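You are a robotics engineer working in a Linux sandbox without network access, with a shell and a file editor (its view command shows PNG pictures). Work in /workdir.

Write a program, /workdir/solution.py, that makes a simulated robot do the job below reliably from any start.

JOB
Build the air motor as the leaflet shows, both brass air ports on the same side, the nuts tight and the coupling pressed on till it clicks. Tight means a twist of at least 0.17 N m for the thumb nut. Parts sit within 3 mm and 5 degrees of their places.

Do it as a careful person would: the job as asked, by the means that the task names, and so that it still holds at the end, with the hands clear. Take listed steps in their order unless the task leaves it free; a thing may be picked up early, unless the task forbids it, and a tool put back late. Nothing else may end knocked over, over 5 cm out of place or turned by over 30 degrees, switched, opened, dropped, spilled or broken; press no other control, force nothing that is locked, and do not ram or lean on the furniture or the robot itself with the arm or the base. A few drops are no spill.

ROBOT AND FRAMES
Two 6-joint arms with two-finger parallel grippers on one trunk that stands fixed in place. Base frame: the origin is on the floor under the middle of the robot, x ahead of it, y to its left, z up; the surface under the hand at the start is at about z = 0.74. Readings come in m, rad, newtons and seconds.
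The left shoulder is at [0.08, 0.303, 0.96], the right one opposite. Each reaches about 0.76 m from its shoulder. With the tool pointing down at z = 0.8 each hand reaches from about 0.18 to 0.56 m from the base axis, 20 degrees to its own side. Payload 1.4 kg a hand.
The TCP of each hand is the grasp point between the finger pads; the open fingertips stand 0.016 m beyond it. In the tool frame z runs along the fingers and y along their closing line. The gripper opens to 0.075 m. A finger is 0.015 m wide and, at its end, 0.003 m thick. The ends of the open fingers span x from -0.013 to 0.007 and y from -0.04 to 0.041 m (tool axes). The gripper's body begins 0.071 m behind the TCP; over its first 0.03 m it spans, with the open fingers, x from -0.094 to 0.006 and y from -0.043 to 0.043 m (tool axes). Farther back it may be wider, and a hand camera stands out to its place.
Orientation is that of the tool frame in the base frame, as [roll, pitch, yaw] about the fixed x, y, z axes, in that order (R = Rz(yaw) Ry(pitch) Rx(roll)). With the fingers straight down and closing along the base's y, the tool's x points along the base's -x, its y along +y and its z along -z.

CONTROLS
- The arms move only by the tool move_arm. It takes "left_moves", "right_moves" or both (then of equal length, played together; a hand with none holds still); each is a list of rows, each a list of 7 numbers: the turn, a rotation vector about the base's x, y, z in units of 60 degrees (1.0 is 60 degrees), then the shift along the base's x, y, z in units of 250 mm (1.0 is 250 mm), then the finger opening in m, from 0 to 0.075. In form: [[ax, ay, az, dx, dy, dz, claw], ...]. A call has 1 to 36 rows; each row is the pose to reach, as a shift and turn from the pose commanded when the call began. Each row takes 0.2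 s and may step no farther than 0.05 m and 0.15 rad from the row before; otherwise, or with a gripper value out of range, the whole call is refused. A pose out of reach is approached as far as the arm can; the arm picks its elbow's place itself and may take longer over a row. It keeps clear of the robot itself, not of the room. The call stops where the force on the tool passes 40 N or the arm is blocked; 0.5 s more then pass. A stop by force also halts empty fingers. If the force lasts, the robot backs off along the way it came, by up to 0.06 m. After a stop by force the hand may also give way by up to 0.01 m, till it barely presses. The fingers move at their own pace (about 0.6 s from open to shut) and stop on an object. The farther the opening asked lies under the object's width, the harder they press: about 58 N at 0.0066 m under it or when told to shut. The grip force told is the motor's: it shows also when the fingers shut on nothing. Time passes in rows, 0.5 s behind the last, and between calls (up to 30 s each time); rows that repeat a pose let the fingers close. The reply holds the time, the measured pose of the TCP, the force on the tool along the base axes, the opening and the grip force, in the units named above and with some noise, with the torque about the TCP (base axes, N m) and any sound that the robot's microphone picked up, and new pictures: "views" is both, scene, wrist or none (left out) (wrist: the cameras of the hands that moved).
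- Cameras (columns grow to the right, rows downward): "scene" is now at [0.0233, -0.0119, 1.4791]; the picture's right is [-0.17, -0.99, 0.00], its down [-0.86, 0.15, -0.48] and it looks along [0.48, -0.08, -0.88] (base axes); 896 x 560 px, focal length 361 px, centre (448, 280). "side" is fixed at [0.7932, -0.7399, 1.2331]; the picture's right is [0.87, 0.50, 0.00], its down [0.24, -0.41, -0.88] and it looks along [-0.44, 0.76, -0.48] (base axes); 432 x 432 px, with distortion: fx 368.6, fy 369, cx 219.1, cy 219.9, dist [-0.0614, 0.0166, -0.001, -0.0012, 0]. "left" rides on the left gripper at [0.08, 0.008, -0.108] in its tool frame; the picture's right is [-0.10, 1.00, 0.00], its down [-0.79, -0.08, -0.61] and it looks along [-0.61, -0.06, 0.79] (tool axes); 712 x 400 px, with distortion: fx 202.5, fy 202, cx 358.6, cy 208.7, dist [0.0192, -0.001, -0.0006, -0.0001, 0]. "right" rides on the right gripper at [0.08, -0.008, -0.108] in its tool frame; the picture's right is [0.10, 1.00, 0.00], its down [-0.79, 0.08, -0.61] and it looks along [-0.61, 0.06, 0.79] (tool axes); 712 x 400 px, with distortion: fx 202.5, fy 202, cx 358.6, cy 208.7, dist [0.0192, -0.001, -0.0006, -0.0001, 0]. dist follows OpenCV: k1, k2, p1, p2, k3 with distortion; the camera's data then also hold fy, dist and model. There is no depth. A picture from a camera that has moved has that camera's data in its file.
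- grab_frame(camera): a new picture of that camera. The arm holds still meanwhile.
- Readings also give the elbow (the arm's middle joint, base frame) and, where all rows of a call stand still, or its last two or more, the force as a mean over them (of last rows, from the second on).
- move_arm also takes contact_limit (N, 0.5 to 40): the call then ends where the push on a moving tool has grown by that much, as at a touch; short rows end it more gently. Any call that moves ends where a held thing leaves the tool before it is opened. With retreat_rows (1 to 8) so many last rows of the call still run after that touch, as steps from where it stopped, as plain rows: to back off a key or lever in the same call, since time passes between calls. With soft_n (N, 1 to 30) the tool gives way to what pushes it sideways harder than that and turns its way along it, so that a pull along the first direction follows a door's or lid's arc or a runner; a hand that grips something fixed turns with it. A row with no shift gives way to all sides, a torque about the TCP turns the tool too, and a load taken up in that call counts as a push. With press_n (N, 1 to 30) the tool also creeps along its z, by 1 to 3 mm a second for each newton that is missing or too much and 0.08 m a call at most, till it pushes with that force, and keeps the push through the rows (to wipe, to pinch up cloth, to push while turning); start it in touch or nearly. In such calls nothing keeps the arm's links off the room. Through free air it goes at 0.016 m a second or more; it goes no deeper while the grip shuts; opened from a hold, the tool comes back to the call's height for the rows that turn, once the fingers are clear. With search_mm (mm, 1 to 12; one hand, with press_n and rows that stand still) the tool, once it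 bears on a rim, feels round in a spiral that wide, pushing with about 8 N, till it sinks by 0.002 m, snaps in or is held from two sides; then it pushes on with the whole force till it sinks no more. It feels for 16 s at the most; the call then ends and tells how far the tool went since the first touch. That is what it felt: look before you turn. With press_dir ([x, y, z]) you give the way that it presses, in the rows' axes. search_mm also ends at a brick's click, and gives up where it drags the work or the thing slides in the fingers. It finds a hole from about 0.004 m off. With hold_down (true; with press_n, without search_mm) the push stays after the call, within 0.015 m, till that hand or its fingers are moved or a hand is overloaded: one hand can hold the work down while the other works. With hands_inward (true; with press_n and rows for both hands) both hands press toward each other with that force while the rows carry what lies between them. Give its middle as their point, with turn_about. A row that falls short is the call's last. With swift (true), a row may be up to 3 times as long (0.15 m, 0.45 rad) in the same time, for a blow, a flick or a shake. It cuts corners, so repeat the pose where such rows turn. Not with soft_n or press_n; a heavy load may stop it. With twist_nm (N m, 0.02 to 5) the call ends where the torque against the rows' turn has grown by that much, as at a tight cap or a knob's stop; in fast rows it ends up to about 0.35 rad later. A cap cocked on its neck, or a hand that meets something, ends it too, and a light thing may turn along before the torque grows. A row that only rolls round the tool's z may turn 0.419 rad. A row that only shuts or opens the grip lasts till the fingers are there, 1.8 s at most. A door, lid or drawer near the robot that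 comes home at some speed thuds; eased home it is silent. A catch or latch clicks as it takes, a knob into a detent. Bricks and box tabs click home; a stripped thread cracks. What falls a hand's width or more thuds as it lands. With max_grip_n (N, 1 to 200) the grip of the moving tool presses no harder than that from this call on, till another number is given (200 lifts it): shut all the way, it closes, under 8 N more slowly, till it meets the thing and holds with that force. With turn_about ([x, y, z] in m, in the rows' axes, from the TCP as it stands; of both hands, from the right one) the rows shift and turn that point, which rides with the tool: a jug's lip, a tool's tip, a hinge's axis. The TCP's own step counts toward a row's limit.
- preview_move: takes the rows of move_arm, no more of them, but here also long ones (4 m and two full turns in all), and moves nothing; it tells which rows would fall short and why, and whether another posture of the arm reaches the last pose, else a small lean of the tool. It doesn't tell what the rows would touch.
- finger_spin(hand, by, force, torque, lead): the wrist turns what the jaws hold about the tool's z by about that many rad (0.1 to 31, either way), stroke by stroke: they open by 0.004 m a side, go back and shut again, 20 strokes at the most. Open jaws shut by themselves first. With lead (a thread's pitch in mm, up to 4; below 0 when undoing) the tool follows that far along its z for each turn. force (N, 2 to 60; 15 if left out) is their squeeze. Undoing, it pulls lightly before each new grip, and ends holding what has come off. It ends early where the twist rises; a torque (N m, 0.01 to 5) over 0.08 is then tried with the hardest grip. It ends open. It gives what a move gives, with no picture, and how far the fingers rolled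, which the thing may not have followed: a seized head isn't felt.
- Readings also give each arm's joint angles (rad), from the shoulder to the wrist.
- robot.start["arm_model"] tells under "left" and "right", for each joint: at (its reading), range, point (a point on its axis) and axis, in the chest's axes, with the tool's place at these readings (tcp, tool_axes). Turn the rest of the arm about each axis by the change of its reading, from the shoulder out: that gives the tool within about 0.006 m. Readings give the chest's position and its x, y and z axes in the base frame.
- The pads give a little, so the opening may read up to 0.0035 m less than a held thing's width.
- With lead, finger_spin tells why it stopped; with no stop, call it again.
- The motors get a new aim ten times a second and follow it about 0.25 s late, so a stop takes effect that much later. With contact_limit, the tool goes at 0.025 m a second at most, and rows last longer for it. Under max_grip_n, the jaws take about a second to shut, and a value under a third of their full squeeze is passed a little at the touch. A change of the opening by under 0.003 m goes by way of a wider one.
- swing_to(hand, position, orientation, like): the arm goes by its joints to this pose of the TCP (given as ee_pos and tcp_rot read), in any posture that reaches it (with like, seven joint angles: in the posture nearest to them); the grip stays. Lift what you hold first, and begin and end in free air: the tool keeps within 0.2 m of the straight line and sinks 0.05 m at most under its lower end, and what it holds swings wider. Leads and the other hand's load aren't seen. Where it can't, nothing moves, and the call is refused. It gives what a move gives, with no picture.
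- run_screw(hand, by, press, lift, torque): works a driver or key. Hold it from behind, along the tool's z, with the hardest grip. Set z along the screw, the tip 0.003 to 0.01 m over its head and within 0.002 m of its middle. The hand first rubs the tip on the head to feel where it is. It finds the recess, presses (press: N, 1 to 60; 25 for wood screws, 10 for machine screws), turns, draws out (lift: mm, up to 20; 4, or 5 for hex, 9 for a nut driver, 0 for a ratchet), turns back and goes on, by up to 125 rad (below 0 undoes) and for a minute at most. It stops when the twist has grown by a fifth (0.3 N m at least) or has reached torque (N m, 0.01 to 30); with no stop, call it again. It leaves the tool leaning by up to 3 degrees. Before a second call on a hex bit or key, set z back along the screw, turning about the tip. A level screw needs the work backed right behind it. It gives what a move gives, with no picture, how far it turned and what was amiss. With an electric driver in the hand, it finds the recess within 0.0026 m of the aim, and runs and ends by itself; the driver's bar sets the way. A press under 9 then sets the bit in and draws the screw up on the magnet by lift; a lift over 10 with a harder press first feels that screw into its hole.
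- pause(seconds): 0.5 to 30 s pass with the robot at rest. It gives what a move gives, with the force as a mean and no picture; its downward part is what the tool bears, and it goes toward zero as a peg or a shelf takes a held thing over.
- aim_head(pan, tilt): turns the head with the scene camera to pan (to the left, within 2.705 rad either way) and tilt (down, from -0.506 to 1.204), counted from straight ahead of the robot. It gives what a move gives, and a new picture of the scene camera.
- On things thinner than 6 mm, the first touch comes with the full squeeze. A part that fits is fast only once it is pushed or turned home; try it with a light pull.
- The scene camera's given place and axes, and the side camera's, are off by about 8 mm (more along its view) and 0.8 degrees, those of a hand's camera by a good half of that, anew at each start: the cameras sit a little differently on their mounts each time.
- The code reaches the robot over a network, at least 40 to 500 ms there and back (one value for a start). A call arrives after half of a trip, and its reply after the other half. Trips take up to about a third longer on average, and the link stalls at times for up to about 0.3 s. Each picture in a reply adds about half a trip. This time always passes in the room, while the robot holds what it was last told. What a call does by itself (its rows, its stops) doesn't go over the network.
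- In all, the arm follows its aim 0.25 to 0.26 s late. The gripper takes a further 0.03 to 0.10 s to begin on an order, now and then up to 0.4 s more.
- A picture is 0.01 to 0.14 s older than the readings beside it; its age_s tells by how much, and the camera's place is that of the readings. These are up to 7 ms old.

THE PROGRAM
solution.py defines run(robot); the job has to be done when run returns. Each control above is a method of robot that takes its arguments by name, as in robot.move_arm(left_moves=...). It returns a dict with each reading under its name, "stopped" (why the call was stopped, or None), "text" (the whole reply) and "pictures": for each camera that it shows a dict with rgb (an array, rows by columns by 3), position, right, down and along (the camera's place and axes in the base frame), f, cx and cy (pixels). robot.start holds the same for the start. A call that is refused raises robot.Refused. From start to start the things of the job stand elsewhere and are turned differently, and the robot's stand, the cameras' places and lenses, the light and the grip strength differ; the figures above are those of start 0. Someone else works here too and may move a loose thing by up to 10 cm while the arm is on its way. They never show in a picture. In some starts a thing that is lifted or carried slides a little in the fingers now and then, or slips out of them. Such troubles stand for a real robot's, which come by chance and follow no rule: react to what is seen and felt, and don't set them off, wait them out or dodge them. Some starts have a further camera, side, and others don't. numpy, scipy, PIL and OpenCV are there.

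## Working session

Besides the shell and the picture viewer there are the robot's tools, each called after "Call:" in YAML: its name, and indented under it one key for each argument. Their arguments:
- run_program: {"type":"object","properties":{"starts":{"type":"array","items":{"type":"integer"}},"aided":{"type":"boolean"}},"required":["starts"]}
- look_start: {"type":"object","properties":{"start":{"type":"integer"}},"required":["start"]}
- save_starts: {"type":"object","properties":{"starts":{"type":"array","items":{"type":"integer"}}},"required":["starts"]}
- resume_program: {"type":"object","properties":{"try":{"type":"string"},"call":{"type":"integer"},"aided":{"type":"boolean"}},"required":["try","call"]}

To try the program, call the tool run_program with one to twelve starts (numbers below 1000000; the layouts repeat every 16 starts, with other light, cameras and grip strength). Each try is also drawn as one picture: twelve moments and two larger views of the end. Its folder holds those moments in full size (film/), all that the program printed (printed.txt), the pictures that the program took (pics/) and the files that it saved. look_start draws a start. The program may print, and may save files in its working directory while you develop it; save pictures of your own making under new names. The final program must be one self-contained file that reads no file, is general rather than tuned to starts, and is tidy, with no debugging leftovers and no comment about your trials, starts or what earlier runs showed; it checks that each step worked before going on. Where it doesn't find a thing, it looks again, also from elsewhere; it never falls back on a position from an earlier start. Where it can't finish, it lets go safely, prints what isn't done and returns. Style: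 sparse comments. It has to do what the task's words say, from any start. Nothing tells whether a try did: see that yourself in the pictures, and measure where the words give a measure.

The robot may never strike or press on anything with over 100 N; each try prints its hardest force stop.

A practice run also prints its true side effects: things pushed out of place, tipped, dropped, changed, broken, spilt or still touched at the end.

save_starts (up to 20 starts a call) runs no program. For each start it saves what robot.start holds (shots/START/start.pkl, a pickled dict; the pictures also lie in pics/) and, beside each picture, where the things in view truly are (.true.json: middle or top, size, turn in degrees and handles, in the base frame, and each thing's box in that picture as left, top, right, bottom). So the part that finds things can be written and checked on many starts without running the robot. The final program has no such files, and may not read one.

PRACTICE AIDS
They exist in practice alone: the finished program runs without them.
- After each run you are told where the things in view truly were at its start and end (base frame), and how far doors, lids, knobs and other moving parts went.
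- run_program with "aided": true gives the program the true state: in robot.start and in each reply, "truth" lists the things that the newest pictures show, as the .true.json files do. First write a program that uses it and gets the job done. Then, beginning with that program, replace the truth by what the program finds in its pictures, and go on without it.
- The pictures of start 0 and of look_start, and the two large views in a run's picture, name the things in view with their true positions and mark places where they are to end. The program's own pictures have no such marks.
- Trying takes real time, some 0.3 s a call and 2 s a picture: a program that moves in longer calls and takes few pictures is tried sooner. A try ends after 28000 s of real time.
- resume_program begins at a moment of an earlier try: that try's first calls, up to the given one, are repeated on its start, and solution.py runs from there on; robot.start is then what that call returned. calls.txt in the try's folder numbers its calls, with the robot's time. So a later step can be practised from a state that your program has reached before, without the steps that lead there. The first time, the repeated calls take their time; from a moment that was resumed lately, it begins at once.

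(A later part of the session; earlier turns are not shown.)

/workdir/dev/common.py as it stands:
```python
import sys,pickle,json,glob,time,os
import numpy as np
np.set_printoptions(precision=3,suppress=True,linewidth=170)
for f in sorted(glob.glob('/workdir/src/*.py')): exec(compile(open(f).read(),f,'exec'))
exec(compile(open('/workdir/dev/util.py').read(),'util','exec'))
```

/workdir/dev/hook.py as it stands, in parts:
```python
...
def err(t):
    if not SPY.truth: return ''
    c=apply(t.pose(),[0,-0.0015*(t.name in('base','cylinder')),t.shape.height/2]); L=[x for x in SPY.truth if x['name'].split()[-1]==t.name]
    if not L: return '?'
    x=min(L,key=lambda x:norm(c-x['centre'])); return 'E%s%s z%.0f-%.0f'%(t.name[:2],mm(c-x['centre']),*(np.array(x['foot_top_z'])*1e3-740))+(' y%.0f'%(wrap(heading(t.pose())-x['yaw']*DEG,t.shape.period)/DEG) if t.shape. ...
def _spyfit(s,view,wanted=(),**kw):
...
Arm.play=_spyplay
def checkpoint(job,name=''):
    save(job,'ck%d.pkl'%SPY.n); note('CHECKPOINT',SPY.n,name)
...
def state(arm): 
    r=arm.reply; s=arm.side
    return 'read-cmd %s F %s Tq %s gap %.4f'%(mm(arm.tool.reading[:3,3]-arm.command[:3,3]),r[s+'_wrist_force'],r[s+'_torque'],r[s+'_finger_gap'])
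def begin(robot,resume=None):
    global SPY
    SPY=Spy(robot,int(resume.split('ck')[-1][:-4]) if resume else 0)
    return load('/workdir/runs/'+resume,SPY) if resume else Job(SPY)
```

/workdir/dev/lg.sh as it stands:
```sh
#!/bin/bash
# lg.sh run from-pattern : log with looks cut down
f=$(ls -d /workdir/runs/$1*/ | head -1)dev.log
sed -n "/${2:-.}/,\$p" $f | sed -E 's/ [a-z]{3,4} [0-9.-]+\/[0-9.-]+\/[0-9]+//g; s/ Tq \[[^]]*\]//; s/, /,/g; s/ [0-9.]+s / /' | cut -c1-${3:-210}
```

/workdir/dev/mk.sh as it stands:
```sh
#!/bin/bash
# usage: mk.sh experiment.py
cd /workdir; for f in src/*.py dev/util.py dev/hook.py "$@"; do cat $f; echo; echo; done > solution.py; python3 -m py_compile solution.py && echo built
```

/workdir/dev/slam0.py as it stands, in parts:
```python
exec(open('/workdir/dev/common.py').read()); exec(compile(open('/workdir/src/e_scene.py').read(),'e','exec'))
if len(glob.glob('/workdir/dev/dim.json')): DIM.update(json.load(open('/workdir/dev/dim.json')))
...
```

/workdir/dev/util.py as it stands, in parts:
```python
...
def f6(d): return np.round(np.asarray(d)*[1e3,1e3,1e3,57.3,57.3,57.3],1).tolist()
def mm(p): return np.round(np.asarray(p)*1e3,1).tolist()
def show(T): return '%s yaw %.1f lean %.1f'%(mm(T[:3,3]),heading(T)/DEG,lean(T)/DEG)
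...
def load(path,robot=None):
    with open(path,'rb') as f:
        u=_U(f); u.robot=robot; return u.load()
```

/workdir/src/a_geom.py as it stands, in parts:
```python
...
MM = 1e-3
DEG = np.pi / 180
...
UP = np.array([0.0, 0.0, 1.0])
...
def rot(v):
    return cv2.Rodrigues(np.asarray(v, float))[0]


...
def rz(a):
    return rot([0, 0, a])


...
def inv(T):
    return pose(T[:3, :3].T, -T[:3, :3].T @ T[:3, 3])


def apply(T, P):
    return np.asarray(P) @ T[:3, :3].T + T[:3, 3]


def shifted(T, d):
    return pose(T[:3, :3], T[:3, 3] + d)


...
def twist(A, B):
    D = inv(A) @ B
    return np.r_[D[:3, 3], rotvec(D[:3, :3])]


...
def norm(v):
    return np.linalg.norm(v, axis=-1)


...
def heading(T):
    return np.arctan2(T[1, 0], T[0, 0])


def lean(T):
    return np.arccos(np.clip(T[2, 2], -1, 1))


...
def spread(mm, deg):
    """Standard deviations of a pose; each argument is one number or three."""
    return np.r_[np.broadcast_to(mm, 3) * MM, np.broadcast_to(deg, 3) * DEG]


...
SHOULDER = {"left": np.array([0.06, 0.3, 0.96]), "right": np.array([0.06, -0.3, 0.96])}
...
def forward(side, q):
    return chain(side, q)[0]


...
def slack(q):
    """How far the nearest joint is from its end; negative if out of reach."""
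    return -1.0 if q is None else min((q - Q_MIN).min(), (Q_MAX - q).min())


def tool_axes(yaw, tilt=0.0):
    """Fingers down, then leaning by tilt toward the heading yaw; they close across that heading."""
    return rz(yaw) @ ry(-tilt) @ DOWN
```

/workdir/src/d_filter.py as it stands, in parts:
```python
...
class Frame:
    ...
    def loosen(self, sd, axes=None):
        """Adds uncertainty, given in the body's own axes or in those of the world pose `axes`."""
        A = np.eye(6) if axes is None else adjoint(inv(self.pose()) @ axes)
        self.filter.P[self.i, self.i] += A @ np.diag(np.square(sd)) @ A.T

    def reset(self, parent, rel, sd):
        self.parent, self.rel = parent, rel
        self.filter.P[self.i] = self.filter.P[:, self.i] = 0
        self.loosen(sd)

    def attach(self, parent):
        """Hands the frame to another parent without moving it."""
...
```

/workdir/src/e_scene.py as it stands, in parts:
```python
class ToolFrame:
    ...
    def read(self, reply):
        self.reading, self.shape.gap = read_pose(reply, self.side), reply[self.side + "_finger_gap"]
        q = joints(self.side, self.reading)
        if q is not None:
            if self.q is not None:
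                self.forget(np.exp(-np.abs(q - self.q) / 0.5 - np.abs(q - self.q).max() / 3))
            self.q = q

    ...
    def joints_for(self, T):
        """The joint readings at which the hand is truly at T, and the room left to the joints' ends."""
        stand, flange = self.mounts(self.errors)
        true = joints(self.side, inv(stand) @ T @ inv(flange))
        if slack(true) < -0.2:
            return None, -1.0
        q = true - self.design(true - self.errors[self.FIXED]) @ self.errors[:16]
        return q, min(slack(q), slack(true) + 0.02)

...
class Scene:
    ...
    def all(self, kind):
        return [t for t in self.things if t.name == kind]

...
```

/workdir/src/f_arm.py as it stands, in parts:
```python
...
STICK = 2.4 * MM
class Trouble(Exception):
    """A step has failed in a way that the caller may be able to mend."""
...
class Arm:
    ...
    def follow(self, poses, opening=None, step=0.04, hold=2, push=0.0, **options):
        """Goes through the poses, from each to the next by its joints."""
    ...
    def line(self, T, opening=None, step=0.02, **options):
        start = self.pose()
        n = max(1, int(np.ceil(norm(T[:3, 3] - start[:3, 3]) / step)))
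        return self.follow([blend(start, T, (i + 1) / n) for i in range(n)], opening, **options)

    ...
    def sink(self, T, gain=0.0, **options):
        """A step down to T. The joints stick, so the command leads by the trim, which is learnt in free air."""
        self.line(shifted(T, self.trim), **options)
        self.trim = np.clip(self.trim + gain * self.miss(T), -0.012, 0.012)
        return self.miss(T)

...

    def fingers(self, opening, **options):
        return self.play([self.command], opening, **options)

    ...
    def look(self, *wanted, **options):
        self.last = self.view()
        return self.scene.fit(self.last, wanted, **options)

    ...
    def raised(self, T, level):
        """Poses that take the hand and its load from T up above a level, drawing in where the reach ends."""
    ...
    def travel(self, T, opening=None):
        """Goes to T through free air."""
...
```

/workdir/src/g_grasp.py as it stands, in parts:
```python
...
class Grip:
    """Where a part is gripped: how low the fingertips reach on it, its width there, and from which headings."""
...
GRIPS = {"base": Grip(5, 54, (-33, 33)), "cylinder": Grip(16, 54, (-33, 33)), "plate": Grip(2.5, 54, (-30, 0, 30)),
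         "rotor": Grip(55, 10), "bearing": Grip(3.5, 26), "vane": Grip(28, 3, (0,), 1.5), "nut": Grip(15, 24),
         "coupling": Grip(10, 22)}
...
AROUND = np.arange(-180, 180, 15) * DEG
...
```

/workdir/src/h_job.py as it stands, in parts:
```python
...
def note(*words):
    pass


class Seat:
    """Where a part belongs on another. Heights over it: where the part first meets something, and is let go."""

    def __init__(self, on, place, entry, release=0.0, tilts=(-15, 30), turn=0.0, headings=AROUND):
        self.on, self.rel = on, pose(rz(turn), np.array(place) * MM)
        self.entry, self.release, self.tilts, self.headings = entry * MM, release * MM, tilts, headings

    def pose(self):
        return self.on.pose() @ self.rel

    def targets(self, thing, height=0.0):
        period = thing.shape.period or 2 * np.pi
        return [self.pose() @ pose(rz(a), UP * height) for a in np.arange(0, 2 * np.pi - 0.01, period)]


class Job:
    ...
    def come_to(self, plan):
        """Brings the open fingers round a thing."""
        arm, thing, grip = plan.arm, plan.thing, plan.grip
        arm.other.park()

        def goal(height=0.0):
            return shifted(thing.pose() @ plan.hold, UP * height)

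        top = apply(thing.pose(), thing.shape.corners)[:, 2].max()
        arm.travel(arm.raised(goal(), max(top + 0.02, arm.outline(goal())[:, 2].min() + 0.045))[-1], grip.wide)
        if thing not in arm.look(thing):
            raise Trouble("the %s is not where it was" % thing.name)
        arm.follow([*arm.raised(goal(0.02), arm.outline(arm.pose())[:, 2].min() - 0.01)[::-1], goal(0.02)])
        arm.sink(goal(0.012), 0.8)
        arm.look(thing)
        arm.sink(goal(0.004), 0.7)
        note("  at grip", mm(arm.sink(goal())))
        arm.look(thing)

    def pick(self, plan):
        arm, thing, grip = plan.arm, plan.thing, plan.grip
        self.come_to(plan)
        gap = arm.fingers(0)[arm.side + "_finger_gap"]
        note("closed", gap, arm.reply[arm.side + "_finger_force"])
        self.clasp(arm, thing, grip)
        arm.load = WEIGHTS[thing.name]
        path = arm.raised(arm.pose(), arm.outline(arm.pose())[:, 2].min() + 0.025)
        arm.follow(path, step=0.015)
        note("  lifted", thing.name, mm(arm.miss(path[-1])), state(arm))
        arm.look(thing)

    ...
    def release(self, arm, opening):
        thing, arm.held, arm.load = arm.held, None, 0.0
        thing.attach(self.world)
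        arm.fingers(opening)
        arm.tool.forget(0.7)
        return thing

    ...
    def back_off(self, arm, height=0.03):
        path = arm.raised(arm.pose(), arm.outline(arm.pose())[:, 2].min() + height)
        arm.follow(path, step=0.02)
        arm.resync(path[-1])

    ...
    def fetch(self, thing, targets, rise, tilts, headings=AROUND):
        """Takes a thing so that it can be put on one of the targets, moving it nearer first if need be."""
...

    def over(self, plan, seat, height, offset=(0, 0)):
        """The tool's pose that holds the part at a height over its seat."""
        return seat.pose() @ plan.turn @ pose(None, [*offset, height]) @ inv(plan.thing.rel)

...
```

```bash
cd /workdir; python3 - <<'EOF'
p='src/a_geom.py'; s=open(p).read()
s=s.replace('''def tool_axes(''','''def trunk_room(side, T):
    """How far the hand is from the space that the robot keeps free round its trunk and shoulder."""
    P, radius = apply(T, [[-0.035, 0, -0.031], [0.061, 0, -0.111]]), np.array([0.09, 0.061])
    trunk = norm(np.maximum(P[:, ::2] - [0.145, 0.825], 0))
    return (np.minimum(trunk, norm(P - SHOULDER[side]) - [0.058, 0.046]) - radius).min()


def tool_axes(''')
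open(p,'w').write(s)
p='src/e_scene.py'; s=open(p).read()
s=s.replace("return q, min(slack(q), slack(true) + 0.02)","return q, min(slack(q), slack(true) + 0.02, 6 * trunk_room(self.side, forward(self.side, q)))")
open(p,'w').write(s)
p='src/h_job.py'; s=open(p).read()
i=s.index("    def over(self, plan")
s=s[:i]+'''    def over(self, plan, seat, height, offset=(0, 0), turn=0.0):
        """The tool's pose that holds the part at a height over its seat."""
        return seat.pose() @ plan.turn @ pose(rz(turn), [*offset, height]) @ inv(plan.thing.rel)

    def height(self, thing, seat):
        return (inv(seat.pose()) @ thing.pose())[2, 3]

    def carry_to(self, thing, seat):
        plan = self.fetch(thing, lambda: seat.targets(thing, seat.release), seat.entry - seat.release + 0.02, seat.tilts,
                          seat.headings)
        plan.turn = pose(rz(heading(inv(seat.pose()) @ plan.target)))
        top = max(apply(t.pose(), t.shape.corners)[:, 2].max() for t in self.built)
        arm, T = plan.arm, self.over(plan, seat, seat.entry + 0.02)
        arm.travel([T, *arm.raised(T, top + 0.012)][-1])
        arm.look(thing, *self.built)
        return plan

    def line_up(self, plan, seat, entry, offset=(0, 0)):
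        """Brings the part to rest just over an opening."""
        arm = plan.arm

        def goal(height):
            return self.over(plan, seat, entry + height, offset)

        arm.line(goal(0.016))
        arm.trim = -STICK * UP
        arm.sink(goal(0.009), 0.8)
        arm.sink(goal(0.005), 0.6)
        arm.look(plan.thing, *self.built)
        arm.sink(goal(0.003), 0.5)
        note("  lined up", mm(arm.sink(goal(0.0015), 0.5)), state(arm))

    def wiggle(self, plan, seat, height, radius, push, offset=(0, 0)):
        """Pushes the part toward a height while circling and twisting it, which frees it from a chamfer."""
        arm, turn = plan.arm, (1.5 if plan.thing.shape.period else 6) * DEG
        angles = np.arange(19) * np.pi / 3
        radii = radius * np.minimum(angles / (2 * np.pi), 1) * np.minimum((angles[-1] - angles) / 3, 1)
        arm.follow([shifted(self.over(plan, seat, height, offset + r * np.array([np.cos(a), np.sin(a)]), turn * np.sin(a * 2 / 3)),
                            arm.trim * [1, 1, 0]) for a, r in zip(angles, radii)], push=push)

    def lower(self, plan, seat, height, offset=(0, 0), radii=(0.002, 0.004), slack=0.0015):
        """Lets the part down to a height. Says whether it got there."""
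        plan.arm.sink(self.over(plan, seat, height, offset), step=0.003)
        note("  lower", plan.thing.name, mm(height), mm((inv(seat.pose() @ plan.turn) @ plan.thing.pose())[:3, 3]), state(plan.arm))
        for radius in radii:
            if self.height(plan.thing, seat) < height + slack:
                break
            self.wiggle(plan, seat, height, radius, 2, offset)
            note("  wiggle", mm(radius), mm((inv(seat.pose() @ plan.turn) @ plan.thing.pose())[:3, 3]), state(plan.arm))
        return self.height(plan.thing, seat) < height + slack

    def enter(self, plan, seat, entry, depth):
        for _ in range(3):
            self.line_up(plan, seat, entry)
            if self.lower(plan, seat, entry - depth):
                return
            self.base.loosen(spread([0.7, 0.7, 0], [0, 0, 0.7]))
            plan.thing.loosen(spread(0.3, 1))
        raise Trouble("the %s does not go in" % plan.thing.name)

    def seat(self, thing, seat, turn, sd):
        thing.reset(seat.on, seat.rel @ turn, sd)
        self.built.append(thing)

    def inspect(self, arm, thing, seat):
        """The part's pose over its seat, as the hand's camera sees it."""
        self.base.loosen(spread([0.7, 0.7, 0], [0, 0, 0.7]))
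        thing.loosen(spread([0.3, 0.3, 3], [2, 2, 0]))
        found = arm.look(thing, *self.built)
        T = inv(seat.pose()) @ thing.pose()
        note("INSPECT", thing.name, thing in found, show(T))
        return T

    def press(self, arm, T, force, opening):
        """Pushes with the fingertips, which touch at the tool pose T."""
        arm.line(shifted(T, UP * 0.012), opening)
        arm.trim = -STICK * UP
        arm.sink(shifted(T, UP * 0.006), 0.8)
        for push in np.linspace(0, force, 3):
            miss = arm.sink(T, push=push, step=0.01)
            note("  press", push, mm(miss), state(arm))
        arm.sink(T)

    def fit(self, thing, seat, sd):
        plan = self.carry_to(thing, seat)
        arm = plan.arm
        self.enter(plan, seat, seat.entry, min(0.006, seat.entry - seat.release))
        for height in seat.stages:
            if not self.lower(plan, seat, height):
                raise Trouble("the %s sticks" % thing.name)
        if not seat.release:
            note("  home", mm(arm.sink(self.over(plan, seat, 0), push=arm.load + 3)), state(arm))
            arm.sink(self.over(plan, seat, 0), push=arm.load)
        self.release(arm, plan.grip.narrow)
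        self.back_off(arm, 0.03)
        self.seat(thing, seat, plan.turn, sd)
        self.inspect(arm, thing, seat)
        return plan
'''
s=s.replace("turn=0.0, headings=AROUND):\n        self.on,","turn=0.0, headings=AROUND, stages=()):\n        self.stages = np.array(stages) * MM\n        self.on,")
open(p,'w').write(s)
EOF
cat > dev/t10.py <<'EOF'
def run(robot):
    job=begin(robot,'012_start12/ck25.pkl'); sc=job.scene; base=job.base
    GRIPS['bearing']=Grip(4.5,26)
    job.fit(sc.all('bearing')[1],Seat(base,[0,0,8],8,3.5,headings=[0,np.pi]),spread(0.2,0.3)); checkpoint(job,'bearing')
    job.fit(sc.all('cylinder')[0],Seat(base,[0,0,16],66,stages=(48,36,24,12,4,0)),spread([0.3,0.3,0.1],[0.1,0.1,0.5])); checkpoint(job,'cylinder')
    job.fit(sc.all('rotor')[0],Seat(base,[0,0,7.5],39.5,stages=(22,11,4,0)),spread([0.2,0.2,0.5],[0.5,0.5,2])); checkpoint(job,'rotor')
EOF
dev/mk.sh dev/t10.py
```

```text
built
```

Call:
resume_program:
  try: "012_start12"
  call: 25
  aided: true

```text
start 12: the program crashed; ended at 121 s after 41 calls; force stops 0; side effects: vm base is still touched; vm bearing1 is still touched; picture: runs/017_start12/film.png
truly, at the start (base frame, m): motor base middle [0.499, 0.009, 0.781], turned -44.0 degrees; motor cylinder middle [0.289, 0.104, 0.76], turned 127.0 degrees; slotted rotor middle [0.39, 0.257, 0.779], turned -169.0 degrees; end plate middle [0.421, -0.207, 0.747], turned -56.0 degrees; ball bearing middle [0.525, 0.195, 0.77], turned -90.0 degrees; ball bearing middle [0.525, 0.146, 0.77], turned -91.0 degrees; fibre vane middle [0.52, -0.15, 0.765], turned 0.0 degrees; fibre vane middle [0.52, -0.19, 0.765], turned 0.0 degrees; fibre vane middle [0.52, -0.23, 0.765], turned 0.0 degrees; fibre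 vane middle [0.52, -0.27, 0.765], turned 0.0 degrees; thumb nut middle [0.587, -0.023, 0.753], turned 18.0 degrees; thumb nut middle [0.584, -0.184, 0.753], turned -39.0 degrees; drive coupling middle [0.397, 0.091, 0.756], turned 20.0 degrees
truly, at the end (base frame, m): motor base middle [0.281, -0.04, 0.781], turned 130.0 degrees; motor cylinder middle [0.289, 0.104, 0.76], turned 127.0 degrees; slotted rotor middle [0.39, 0.257, 0.779], turned -169.0 degrees; end plate middle [0.421, -0.207, 0.747], turned -56.0 degrees; ball bearing middle [0.279, -0.041, 0.759], turned -37.0 degrees; fibre vane middle [0.52, -0.15, 0.765], turned 0.0 degrees; fibre vane middle [0.52, -0.19, 0.765], turned 0.0 degrees; fibre vane middle [0.52, -0.23, 0.765], turned 0.0 degrees; fibre vane middle [0.52, -0.27, 0.765], turned 0.0 degrees; thumb nut middle [0.587, -0.023, 0.753], turned 18.0 degrees; thumb nut middle [0.584, -0.184, 0.753], turned -39.0 degrees; drive coupling middle [0.397, 0.091, 0.756], turned 20.0 degrees
Traceback (most recent call last):
  File "solution.py", line 1497, in run
    job.fit(sc.all('bearing')[1],Seat(base,[0,0,8],8,3.5,headings=[0,np.pi]),spread(0.2,0.3)); checkpoint(job,'bearing')
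    ~~~~~~~^^^^^^^^^^^^^^^^^^^^^^^^^^^^^^^^^^^^^^^^^^^^^^^^^^^^^^^^^^^^^^^^^^^^^^^^^^^^^^^^^^
  File "solution.py", line 1387, in fit
    self.enter(plan, seat, seat.entry, min(0.006, seat.entry - seat.release))
    ~~~~~~~~~~^^^^^^^^^^^^^^^^^^^^^^^^^^^^^^^^^^^^^^^^^^^^^^^^^^^^^^^^^^^^^^^
  File "solution.py", line 1359, in enter
    raise Trouble("the %s does not go in" % plan.thing.name)
<run_path>.Trouble: the bearing does not go in
```

```bash
cd /workdir; dev/lg.sh 017 . 190
```

```text
  25    0.0 PLAN bearing left 2.13 [525.3,145.8,786.6] yaw 74.0 lean 180.0 [280.1,-40.1,772.0] yaw 129.8 lean 180.0
  28   46.7   look l bear* 0.60/0.49/0  | dbea [1.6,-0.7,-0.5,0.5,0.2,-0.3] Ebe[0.4,-0.1,0.0] z26-34
  31   50.5   look l bear* 0.64/0.45/0  | dbea [1.5,0.0,0.7,0.1,-0.0,-0.1] Ebe[0.5,0.0,0.0] z26-34
  33   53.9   at grip [-1.0,-0.8,-0.1]
  34   53.9   look l bear* 0.67/0.44/0  | dbea [-0.4,-0.3,-0.2,-0.1,0.0,-0.0] Ebe[0.5,0.0,0.0] z26-34
  35   56.0 closed 0.0247 54.7
  36   57.5   lifted bearing [0.6,-0.8,4.0] read-cmd [-1.0,0.8,-4.7] F [1.8,-0.5,-1.3] gap 0.0247
  37   57.5   look l bear* 0.76/0.42/5  | dbea [0.8,-0.3,0.5,-0.0,-0.2,-0.1] Ebe[-0.1,0.6,0.1] z47-55
  39   61.7   look l bear* 0.80/0.50/1 base* 0.78/0.72/2  | dbea [0.1,0.0,-0.1,-0.0,-0.0,-0.0] Ebe[-0.8,0.7,1.0] z93-102 Eba[-0.1,0.3,0.0] z0-82 y-0
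  43   67.2   look l base* 0.72/0.41/6 bear* 0.69/0.32/0  | dbea [0.0,-0.0,-0.0,-0.0,0.0,-0.0] Ebe[-0.1,-0.0,-0.4] z20-29 Eba[-0.1,0.3,0.0] z0-82 y-0
  45   70.9   lined up [-0.0,0.4,-0.6] read-cmd [1.2,-0.7,3.0] F [-0.5,0.7,0.6] gap 0.0247
  46   72.8   lower bearing 3.5 [0.4,-0.7,6.4] read-cmd [1.2,-1.1,5.6] F [1.4,-1.2,2.2] gap 0.0247
  47   77.7   wiggle 2.0 [-0.2,0.8,6.6] read-cmd [2.8,-2.3,7.2] F [0.2,-1.3,2.7] gap 0.0247
  48   82.6   wiggle 4.0 [-0.5,0.7,6.7] read-cmd [2.5,-2.3,7.3] F [0.3,0.1,2.7] gap 0.0247
  52   86.4   look l base* 0.70/0.40/3 bear* 0.66/0.31/0  | dbea [-0.1,-0.1,-0.0,-0.1,0.0,0.0] Ebe[0.3,0.0,0.2] z21-29 Eba[0.1,0.3,0.0] z0-82 y0
  54   89.9   lined up [0.5,-0.0,-0.2] read-cmd [-0.2,-0.6,2.4] F [-0.6,0.5,1.2] gap 0.0245
  55   91.8   lower bearing 3.5 [-0.0,-0.1,6.3] read-cmd [-0.1,-0.6,5.2] F [0.4,-0.7,1.4] gap 0.0245
  56   96.8   wiggle 2.0 [-0.3,-0.1,6.2] read-cmd [1.1,-3.2,6.9] F [-1.8,1.3,2.6] gap 0.0245
  57  101.7   wiggle 4.0 [-0.3,0.1,6.3] read-cmd [1.2,-3.0,7.0] F [-1.4,1.6,2.1] gap 0.0245
  61  105.5   look l base* 0.72/0.39/1 bear* 0.69/0.28/0  | dbea [0.0,0.0,0.0,-0.3,-0.1,-0.0] Ebe[-0.6,0.9,-0.6] z20-29 Eba[-0.1,0.4,0.0] z0-82 y-0
  63  109.1   lined up [0.2,0.1,0.5] read-cmd [-0.1,-0.1,1.6] F [-1.8,2.5,1.3] gap 0.0245
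  64  110.8   lower bearing 3.5 [0.3,-0.3,6.4] read-cmd [0.0,-0.4,4.7] F [-0.9,1.3,1.8] gap 0.0245
  65  115.7   wiggle 2.0 [-0.5,0.4,6.4] read-cmd [1.2,-2.0,7.0] F [-0.6,0.2,3.1] gap 0.0245
  66  120.7   wiggle 4.0 [-0.5,0.1,6.4] read-cmd [1.0,-2.3,7.0] F [-0.2,-0.8,1.9] gap 0.0245
```

```bash
cd /workdir; python3 - <<'EOF'
p='dev/hook.py'; s=open(p).read()
s=s.replace("""*(np.array(x['foot_top_z'])*1e3-740))+""","""*(np.array(x['foot_top_z'])*1e3-740))+(' t%s'%x['tilt'] if x['tilt'] else '')+""")
s=s.replace("""def checkpoint(job,name=''):""","""_carry=Job.carry_to
def _spycarry(s,*a,**kw):
    s.plan=_carry(s,*a,**kw); checkpoint(s,'held'); return s.plan
Job.carry_to=_spycarry
def checkpoint(job,name=''):""")
open(p,'w').write(s)
EOF
cat > dev/t8.py <<'EOF'
def run(robot):
    job=begin(robot,'012_start12/ck25.pkl'); sc=job.scene
    self=job; thing=sc.all('bearing')[1]; seat=Seat(job.base,[0,0,8],8,3.5,headings=[0,np.pi])
    GRIPS['bearing']=Grip(4.5,26)
    plan=self.carry_to(thing,seat); arm=plan.arm; t0=plan.turn
    def rep(tag):
        T=inv(seat.pose()@t0)@thing.pose(); note('  ',tag,f6(twist(np.eye(4),T)),state(arm))
    def at(h,off=(0,0),r=(0,0,0)): return seat.pose()@plan.turn@pose(rot(np.array(r)*DEG),[off[0]*MM,off[1]*MM,h*MM])@inv(thing.rel)
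    def S(poses,push): arm.follow([shifted(T,arm.trim*[1,1,0]) for T in poses],push=push)
    for tilt in [(0,0),(0,0),(0,1.5),(0,-1.5),(1.5,0),(-1.5,0),(0,0)]:
        plan.turn=t0@pose(rot(np.r_[tilt,0]*DEG)); note('TRIAL',tilt)
        job.base.loosen(spread([.5,.5,0],[0,0,.5])); thing.loosen(spread(.2,1))
        self.line_up(plan,seat,0.008)
        if not self.lower(plan,seat,0.0035,radii=[0.002]):
            arm.look(thing,job.base)
            S([at(4.5,(0,0),(0,0,a)) for a in (0,4,8,4,0,-4,-8,-4,0)],2); rep('twist')
            S([at(4.5,(0,0),(r*np.cos(a),r*np.sin(a),0)) for a,r in zip(np.arange(13)*np.pi/3,[1,2,2,2,2,2,2,2,2,2,2,1,0])],2); rep('tilt')
        arm.look(thing,job.base)
EOF
dev/mk.sh dev/t8.py
```

```text
built
```

Call:
resume_program:
  try: "012_start12"
  call: 25
  aided: true

```text
start 12: the program ran to its end; ended at 221 s after 98 calls; force stops 0; side effects: vm base is still touched; vm bearing1 is still touched; picture: runs/018_start12/film.png
truly, at the start (base frame, m): motor base middle [0.499, 0.009, 0.781], turned -44.0 degrees; motor cylinder middle [0.289, 0.104, 0.76], turned 127.0 degrees; slotted rotor middle [0.39, 0.257, 0.779], turned -169.0 degrees; end plate middle [0.421, -0.207, 0.747], turned -56.0 degrees; ball bearing middle [0.525, 0.195, 0.77], turned -90.0 degrees; ball bearing middle [0.525, 0.146, 0.77], turned -91.0 degrees; fibre vane middle [0.52, -0.15, 0.765], turned 0.0 degrees; fibre vane middle [0.52, -0.19, 0.765], turned 0.0 degrees; fibre vane middle [0.52, -0.23, 0.765], turned 0.0 degrees; fibre vane middle [0.52, -0.27, 0.765], turned 0.0 degrees; thumb nut middle [0.587, -0.023, 0.753], turned 18.0 degrees; thumb nut middle [0.584, -0.184, 0.753], turned -39.0 degrees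; drive coupling middle [0.397, 0.091, 0.756], turned 20.0 degrees
truly, at the end (base frame, m): motor base middle [0.282, -0.04, 0.781], turned 130.0 degrees; motor cylinder middle [0.289, 0.104, 0.76], turned 127.0 degrees; slotted rotor middle [0.39, 0.257, 0.779], turned -169.0 degrees; end plate middle [0.421, -0.207, 0.747], turned -56.0 degrees; ball bearing middle [0.28, -0.041, 0.758], turned -40.0 degrees; fibre vane middle [0.52, -0.15, 0.765], turned 0.0 degrees; fibre vane middle [0.52, -0.19, 0.765], turned 0.0 degrees; fibre vane middle [0.52, -0.23, 0.765], turned 0.0 degrees; fibre vane middle [0.52, -0.27, 0.765], turned 0.0 degrees; thumb nut middle [0.587, -0.023, 0.753], turned 18.0 degrees; thumb nut middle [0.584, -0.184, 0.753], turned -39.0 degrees; drive coupling middle [0.397, 0.091, 0.756], turned 20.0 degrees
```

```bash
cd /workdir; dev/lg.sh 018 . 190 | sed 's/ Eba.*//; s/ F \[.*//'
```

```text
  25    0.0 PLAN bearing left 2.13 [525.3,145.8,786.6] yaw 74.0 lean 180.0 [280.1,-40.1,772.0] yaw 129.8 lean 180.0
  28   46.8   look l bear* 0.60/0.49/2  | dbea [1.6,-1.2,-0.9,0.5,0.2,-0.3] Ebe[0.4,-0.2,0.0] z26-34
  31   50.4   look l bear* 0.63/0.45/0  | dbea [0.8,0.4,0.7,0.1,-0.0,-0.1] Ebe[0.5,-0.1,0.0] z26-34
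  33   54.0   at grip [-0.6,0.3,-0.7]
  34   54.0   look l bear* 0.69/0.44/0  | dbea [0.7,-0.4,0.5,0.0,-0.0,-0.0] Ebe[0.5,-0.0,0.0] z26-34
  35   56.2 closed 0.0243 55.0
  36   57.7   lifted bearing [0.9,-1.0,4.3] read-cmd [-1.2,1.0,-5.1]
  37   57.7   look l bear* 0.75/0.40/0  | dbea [0.2,-0.1,0.1,0.1,0.1,0.0] Ebe[0.2,1.1,0.8] z46-54 t1
  39   62.0   look l bear* 0.81/0.50/1 base* 0.75/0.73/2  | dbea [0.1,0.0,-0.1,-0.0,0.0,-0.0] Ebe[-1.0,0.8,0.2] z94-102
  39   62.0 CHECKPOINT 39 held
  39   62.0 TRIAL (0,0)
  43   67.5   look l base* 0.72/0.40/3 bear* 0.70/0.31/0  | dbea [0.0,-0.0,0.0,-0.2,0.1,-0.0] Ebe[-0.3,0.6,0.8] z20-28
  45   71.0   lined up [-0.1,0.3,-0.6] read-cmd [0.9,-0.2,2.7]
  46   72.9   lower bearing 3.5 [0.1,-0.5,5.0] read-cmd [0.7,-0.4,3.9]
  47   77.8   wiggle 2.0 [0.0,0.9,5.0] read-cmd [2.7,-2.1,5.7]
  48   77.8   look l base* 0.68/0.36/4 bear* 0.65/0.27/0  | dbea [-0.0,-0.0,0.0,-0.1,-0.0,0.0] Ebe[-0.4,0.7,0.2] z13-21
  49   81.7    twist [-0.2,0.3,5.2,-0.1,-0.2,-0.5] read-cmd [2.2,-2.4,4.9]
  50   85.3    tilt [-0.4,0.3,5.3,-0.1,-0.2,0.0] read-cmd [2.1,-2.3,4.9]
  51   85.3   look l base* 0.71/0.36/0 bear* 0.64/0.27/0  | dbea [-0.0,-0.0,0.0,-0.1,-0.0,-0.0] Ebe[-0.6,0.8,0.2] z13-21
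  51   85.3 TRIAL (0,0)
  55   90.0   look l base* 0.72/0.39/1 bear* 0.64/0.27/0  | dbea [0.0,-0.0,0.0,-0.2,-0.3,-0.0] Ebe[-0.7,1.1,0.4] z20-28
  57   93.5   lined up [0.3,-0.3,0.2] read-cmd [0.3,-0.4,1.4]
  58   95.2   lower bearing 3.5 [0.3,-0.2,5.4] read-cmd [0.6,-0.8,3.4]
  59  100.2   wiggle 2.0 [-0.1,0.7,5.1] read-cmd [2.0,-2.5,5.7]
  60  100.2   look l base* 0.70/0.37/3 bear* 0.65/0.27/0  | dbea [-0.0,-0.0,0.0,-0.2,0.1,0.0] Ebe[-0.9,0.4,0.2] z13-21
  61  104.0    twist [-0.4,0.1,5.2,-0.3,-0.2,-0.6] read-cmd [1.6,-2.7,4.8]
  62  107.6    tilt [-0.7,-0.4,5.3,-0.4,-0.4,0.2] read-cmd [1.0,-2.9,4.8]
  63  107.6   look l base* 0.71/0.37/4 bear* 0.65/0.27/0  | dbea [-0.0,-0.0,0.0,-0.1,0.1,-0.0] Ebe[-1.0,0.8,0.3] z13-21
  63  107.6 TRIAL (0,1.5)
  67  112.5   look l base* 0.71/0.40/1 bear* 0.65/0.29/0  | dbea [0.0,-0.0,0.0,0.0,-0.2,-0.0] Ebe[-1.4,-0.2,1.1] z20-29 t2
  69  116.0   lined up [0.5,-0.4,0.8] read-cmd [-0.5,0.4,1.5]
  70  117.7   lower bearing 3.5 [0.8,-0.0,7.8] read-cmd [0.4,-0.2,6.2]
  71  122.6   wiggle 2.0 [-0.6,0.6,5.2] read-cmd [0.9,-1.4,5.8]
  72  122.6   look l base* 0.69/0.38/2 bear* 0.62/0.28/0  | dbea [-0.0,0.0,0.0,-0.1,0.0,0.0] Ebe[-1.0,0.5,0.5] z12-21 t2
  73  126.5    twist [-0.3,0.1,5.6,-0.2,1.8,-0.3] read-cmd [0.8,-1.9,5.2]
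  74  130.2    tilt [-0.4,-0.2,5.5,-0.1,1.2,0.2] read-cmd [0.4,-2.0,5.1]
  75  130.2   look l base* 0.70/0.38/3 bear* 0.67/0.28/0  | dbea [-0.0,-0.0,0.0,-0.0,0.1,-0.0] Ebe[-1.9,0.6,0.5] z13-21 t2
  75  130.2 TRIAL (0,-1.5)
  79  135.1   look l base* 0.71/0.39/1 bear* 0.66/0.29/0  | dbea [-0.0,-0.0,0.0,-0.2,-0.0,-0.0] Ebe[-1.1,-0.1,0.0] z20-29 t2
  81  138.8   lined up [-0.4,-0.3,0.3] read-cmd [0.7,-0.7,2.3]
  82  140.5   lower bearing 3.5 [-0.0,0.3,5.8] read-cmd [0.7,-0.3,4.8]
  83  145.4   wiggle 2.0 [0.0,0.7,5.9] read-cmd [2.4,-2.8,6.6]
  84  145.4   look l base* 0.71/0.36/5 bear* 0.60/0.29/0  | dbea [-0.0,-0.0,0.0,-0.3,0.2,0.0] Ebe[-1.3,0.7,1.0] z13-22 t2
  85  149.3    twist [-0.4,0.4,5.9,-0.0,-1.9,-0.7] read-cmd [2.0,-2.8,5.5]
  86  153.1    tilt [-0.6,-0.3,6.0,-0.3,-1.7,0.1] read-cmd [1.5,-3.3,5.6]
  87  153.1   look l base* 0.71/0.35/1 bear* 0.62/0.30/0  | dbea [0.0,-0.0,-0.0,-0.2,0.1,-0.0] Ebe[-1.6,-0.3,0.9] z13-22 t2
  87  153.1 TRIAL (1.5,0)
  91  157.9   look l base* 0.75/0.39/1 bear* 0.64/0.33/0  | dbea [0.1,0.0,-0.0,-0.5,0.2,-0.0] Ebe[-1.9,0.5,0.3] z20-29 t3
  93  161.5   lined up [0.4,0.1,-0.2] read-cmd [0.1,-0.1,2.0]
  94  163.2   lower bearing 3.5 [0.1,-0.2,6.1] read-cmd [0.3,-0.1,4.5]
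  95  168.1   wiggle 2.0 [-0.0,0.5,6.0] read-cmd [2.1,-2.0,6.7]
  96  168.1   look l base* 0.73/0.37/7 bear* 0.62/0.32/0  | dbea [-0.0,0.0,-0.0,-0.1,0.2,0.0] Ebe[-1.5,0.3,0.4] z13-23 t4
  97  172.0    twist [-0.2,0.2,6.4,1.6,-0.0,-0.7] read-cmd [1.9,-2.0,6.0]
  98  175.7    tilt [-0.5,0.1,6.3,1.5,0.0,0.2] read-cmd [1.6,-2.0,5.9]
  99  175.7   look l base* 0.71/0.36/1 bear* 0.70/0.33/0  | dbea [0.0,-0.0,-0.0,-0.1,0.2,-0.0] Ebe[-1.6,0.5,0.4] z13-23 t4
  99  175.7 TRIAL (-1.5,0)
 103  180.4   look l base* 0.72/0.40/1 bear* 0.65/0.32/0  | dbea [0.0,-0.1,-0.0,-0.3,0.1,0.0] Ebe[-1.0,0.6,0.2] z20-29 t1
 105  183.9   lined up [0.3,-0.8,-0.2] read-cmd [-0.2,-0.0,1.7]
 106  185.6   lower bearing 3.5 [-0.1,0.1,5.6] read-cmd [-0.2,-0.2,3.7]
 107  190.6   wiggle 2.0 [-0.3,0.2,5.6] read-cmd [1.4,-2.7,6.2]
 108  190.6   look l base* 0.71/0.36/1 bear* 0.61/0.28/0  | dbea [-0.0,-0.0,-0.0,-0.0,0.0,0.0] Ebe[-1.2,-0.2,0.4] z13-21 t1
 109  194.4    twist [-0.3,0.3,5.4,-1.9,-0.1,-0.5] read-cmd [1.3,-2.6,5.0]
 110  198.1    tilt [-0.6,-0.3,5.4,-1.6,-0.0,0.2] read-cmd [0.6,-3.0,5.0]
 111  198.1   look l base* 0.69/0.36/3 bear* 0.66/0.29/0  | dbea [-0.0,-0.0,-0.0,-0.1,-0.0,-0.0] Ebe[-1.3,-0.2,0.5] z13-21 t1
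 111  198.1 TRIAL (0,0)
 115  202.9   look l base* 0.69/0.38/1 bear* 0.65/0.31/0  | dbea [0.0,-0.0,-0.0,-0.3,0.1,-0.0] Ebe[-1.6,0.3,0.3] z19-28 t3
 117  206.5   lined up [0.4,-0.2,0.0] read-cmd [0.5,0.0,2.0]
 118  208.1   lower bearing 3.5 [0.1,-0.3,6.1] read-cmd [0.7,-0.2,4.6]
 119  213.1   wiggle 2.0 [-0.3,0.6,5.8] read-cmd [2.4,-1.9,6.4]
 120  213.1   look l base* 0.71/0.36/4 bear* 0.65/0.32/0  | dbea [0.0,0.0,-0.0,-0.0,-0.0,0.0] Ebe[-1.6,-0.5,0.3] z13-22 t3
 121  217.0    twist [-0.2,0.3,6.4,0.1,-0.4,-0.4] read-cmd [2.2,-2.1,6.0]
 122  220.7    tilt [-0.5,-0.1,6.3,-0.0,-0.3,-0.0] read-cmd [1.8,-2.3,5.9]
 123  220.7   look l base* 0.71/0.36/1 bear* 0.66/0.32/0  | dbea [0.0,0.0,-0.0,-0.0,0.1,-0.0] Ebe[-1.8,0.3,0.3] z13-22 t3
```

```bash
cd /workdir; cat >> dev/common.py <<'EOF'
def moves(run):
    f=open(glob.glob('/workdir/runs/%s*/moves.pkl'%run)[0],'rb'); M={}
    try:
        while 1: m=pickle.load(f); M[m['n']]=m
    except EOFError: return M
EOF
python3 - <<'EOF'
exec(open('/workdir/dev/common.py').read())
for run,ns in (('012_start12',[33,35,48,51,52,53,66,74]),('015',[33,35,46,47,57,67,107]),('017',[33,35,46,47,56]),('018',[33,35,46,47,59])):
    M=moves(run)
    for n in ns: print(run,n,mm(M[n]['read'][:3,3]),mm(M[n]['true'][:3,3]),round(lean(M[n]['true'])/DEG,1))
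for run in ('015','017','018'):
    sc,view,wanted,kw=load(glob.glob('runs/%s*/v0043.pkl'%run)[0]); print(run,show(wanted[0].rel))
EOF
```

```text
012_start12 33 [525.3, 147.1, 787.8] [525.6, 145.9, 786.8] 179.9
012_start12 35 [524.6, 146.6, 785.2] [524.9, 146.4, 783.7] 180.0
012_start12 48 [281.4, -36.8, 774.8] [280.3, -39.6, 772.0] 179.6
012_start12 51 [282.1, -36.2, 774.7] [280.9, -38.8, 772.1] 180.0
012_start12 52 [281.2, -36.4, 774.3] [280.0, -39.0, 771.7] 180.0
012_start12 53 [281.9, -35.8, 773.6] [280.7, -38.4, 771.0] 179.8
012_start12 66 [281.9, -36.4, 774.4] [280.2, -39.7, 771.4] 179.7
012_start12 74 [282.8, -37.2, 774.1] [280.7, -40.5, 771.5] 179.6
015 33 [525.2, 146.4, 788.3] [525.5, 146.0, 787.0] 179.7
015 35 [526.1, 146.0, 788.6] [526.4, 145.8, 787.2] 179.8
015 46 [280.7, -39.5, 777.9] [279.8, -41.4, 775.5] 179.3
015 47 [280.3, -38.0, 774.7] [279.4, -39.9, 772.2] 179.1
015 57 [280.9, -37.6, 774.9] [279.2, -40.3, 772.5] 179.1
015 67 [280.2, -37.6, 774.8] [278.7, -40.1, 772.3] 178.9
015 107 [279.1, -38.3, 775.9] [277.3, -40.8, 773.3] 176.0
017 33 [526.4, 146.5, 788.2] [526.5, 146.8, 786.6] 179.8
017 35 [524.8, 145.8, 785.2] [525.2, 145.7, 783.8] 179.8
017 46 [279.9, -39.1, 774.1] [279.3, -40.9, 771.8] 179.8
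017 47 [280.2, -37.6, 774.3] [279.6, -39.4, 771.9] 179.7
017 56 [280.5, -37.4, 774.1] [279.3, -40.1, 771.6] 179.8
018 33 [526.1, 146.2, 788.5] [526.1, 145.6, 787.2] 179.7
018 35 [525.5, 146.7, 786.9] [525.9, 146.8, 785.1] 179.7
018 46 [279.7, -37.8, 774.4] [278.7, -39.9, 772.1] 179.5
018 47 [280.4, -36.8, 774.5] [279.4, -38.9, 772.1] 179.6
018 59 [280.5, -36.6, 774.5] [278.8, -39.1, 772.1] 179.5
015 [-0.3, -0.1, 21.1] yaw 165.2 lean 180.0
017 [-0.6, 0.0, 17.3] yaw 165.0 lean 179.8
018 [-1.2, 0.0, 19.1] yaw 165.3 lean 179.8
```

```bash
cd /workdir; python3 - <<'EOF'
p='src/f_arm.py'; s=open(p).read()
s=s.replace('''    def fingers(self, opening, **options):
''','''    def relax(self):
        """Takes the lead out of the command, so that the hand stays where it is when it is shaken."""
        self.follow([self.pose()], hold=1)

    def fingers(self, opening, **options):
''')
open(p,'w').write(s)
p='src/h_job.py'; s=open(p).read()
s=s.replace('''        note("  at grip", mm(arm.sink(goal())))
''','''        note("  at grip", mm(arm.sink(goal())))
        arm.relax()
        note("  relaxed", mm(arm.miss(goal())))
''')
s=s.replace('''        note("closed", gap, arm.reply[arm.side + "_finger_force"])''','''        note("closed", gap, mm(arm.miss(thing.pose() @ plan.hold)))''')
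s=s.replace('''        thing.attach(self.world)
        arm.fingers(opening)''','''        arm.relax()
        thing.attach(self.world)
        arm.fingers(opening)''')
s=s.replace('''plan.thing.loosen(spread(0.3, 1))''','''plan.thing.loosen(spread([0.4, 0, 0.4], [0, 1.5, 0]), plan.arm.pose())''')
s=s.replace('''        self.enter(plan, seat, seat.entry, min(0.006, seat.entry - seat.release))''','''        tips = apply(inv(thing.rel), [0, 0, 0.016])[2]
        self.enter(plan, seat, seat.entry, min(0.006, seat.entry - seat.release, tips))''')
open(p,'w').write(s)
p='src/g_grasp.py'; s=open(p).read()
s=s.replace('"bearing": Grip(3.5, 26)','"bearing": Grip(4.5, 26)')
open(p,'w').write(s)
EOF
dev/mk.sh dev/t10.py
```

```text
built
```

Call:
resume_program:
  try: "012_start12"
  call: 25
  aided: true

```text
start 12: the program ran to its end; ended at 193 s after 93 calls; force stops 0; side effects: none; picture: runs/019_start12/film.png
truly, at the start (base frame, m): motor base middle [0.499, 0.009, 0.781], turned -44.0 degrees; motor cylinder middle [0.289, 0.104, 0.76], turned 127.0 degrees; slotted rotor middle [0.39, 0.257, 0.779], turned -169.0 degrees; end plate middle [0.421, -0.207, 0.747], turned -56.0 degrees; ball bearing middle [0.525, 0.195, 0.77], turned -90.0 degrees; ball bearing middle [0.525, 0.146, 0.77], turned -91.0 degrees; fibre vane middle [0.52, -0.15, 0.765], turned 0.0 degrees; fibre vane middle [0.52, -0.19, 0.765], turned 0.0 degrees; fibre vane middle [0.52, -0.23, 0.765], turned 0.0 degrees; fibre vane middle [0.52, -0.27, 0.765], turned 0.0 degrees; thumb nut middle [0.587, -0.023, 0.753], turned 18.0 degrees; thumb nut middle [0.584, -0.184, 0.753], turned -39.0 degrees; drive coupling middle [0.397, 0.091, 0.756], turned 20.0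 degrees
truly, at the end (base frame, m): motor base middle [0.281, -0.039, 0.781], turned 129.0 degrees; motor cylinder middle [0.281, -0.039, 0.776], turned 130.0 degrees; slotted rotor middle [0.28, -0.04, 0.786], turned 144.0 degrees; end plate middle [0.421, -0.207, 0.747], turned -56.0 degrees; ball bearing middle [0.525, 0.195, 0.77], turned -90.0 degrees; ball bearing middle [0.28, -0.04, 0.752], turned -38.0 degrees; fibre vane middle [0.52, -0.15, 0.765], turned 0.0 degrees; fibre vane middle [0.52, -0.19, 0.765], turned 0.0 degrees; fibre vane middle [0.52, -0.23, 0.765], turned 0.0 degrees; fibre vane middle [0.52, -0.27, 0.765], turned 0.0 degrees; thumb nut middle [0.587, -0.023, 0.753], turned 18.0 degrees; thumb nut middle [0.584, -0.184, 0.753], turned -39.0 degrees; drive coupling middle [0.397, 0.091, 0.756], turned 20.0 degrees
```

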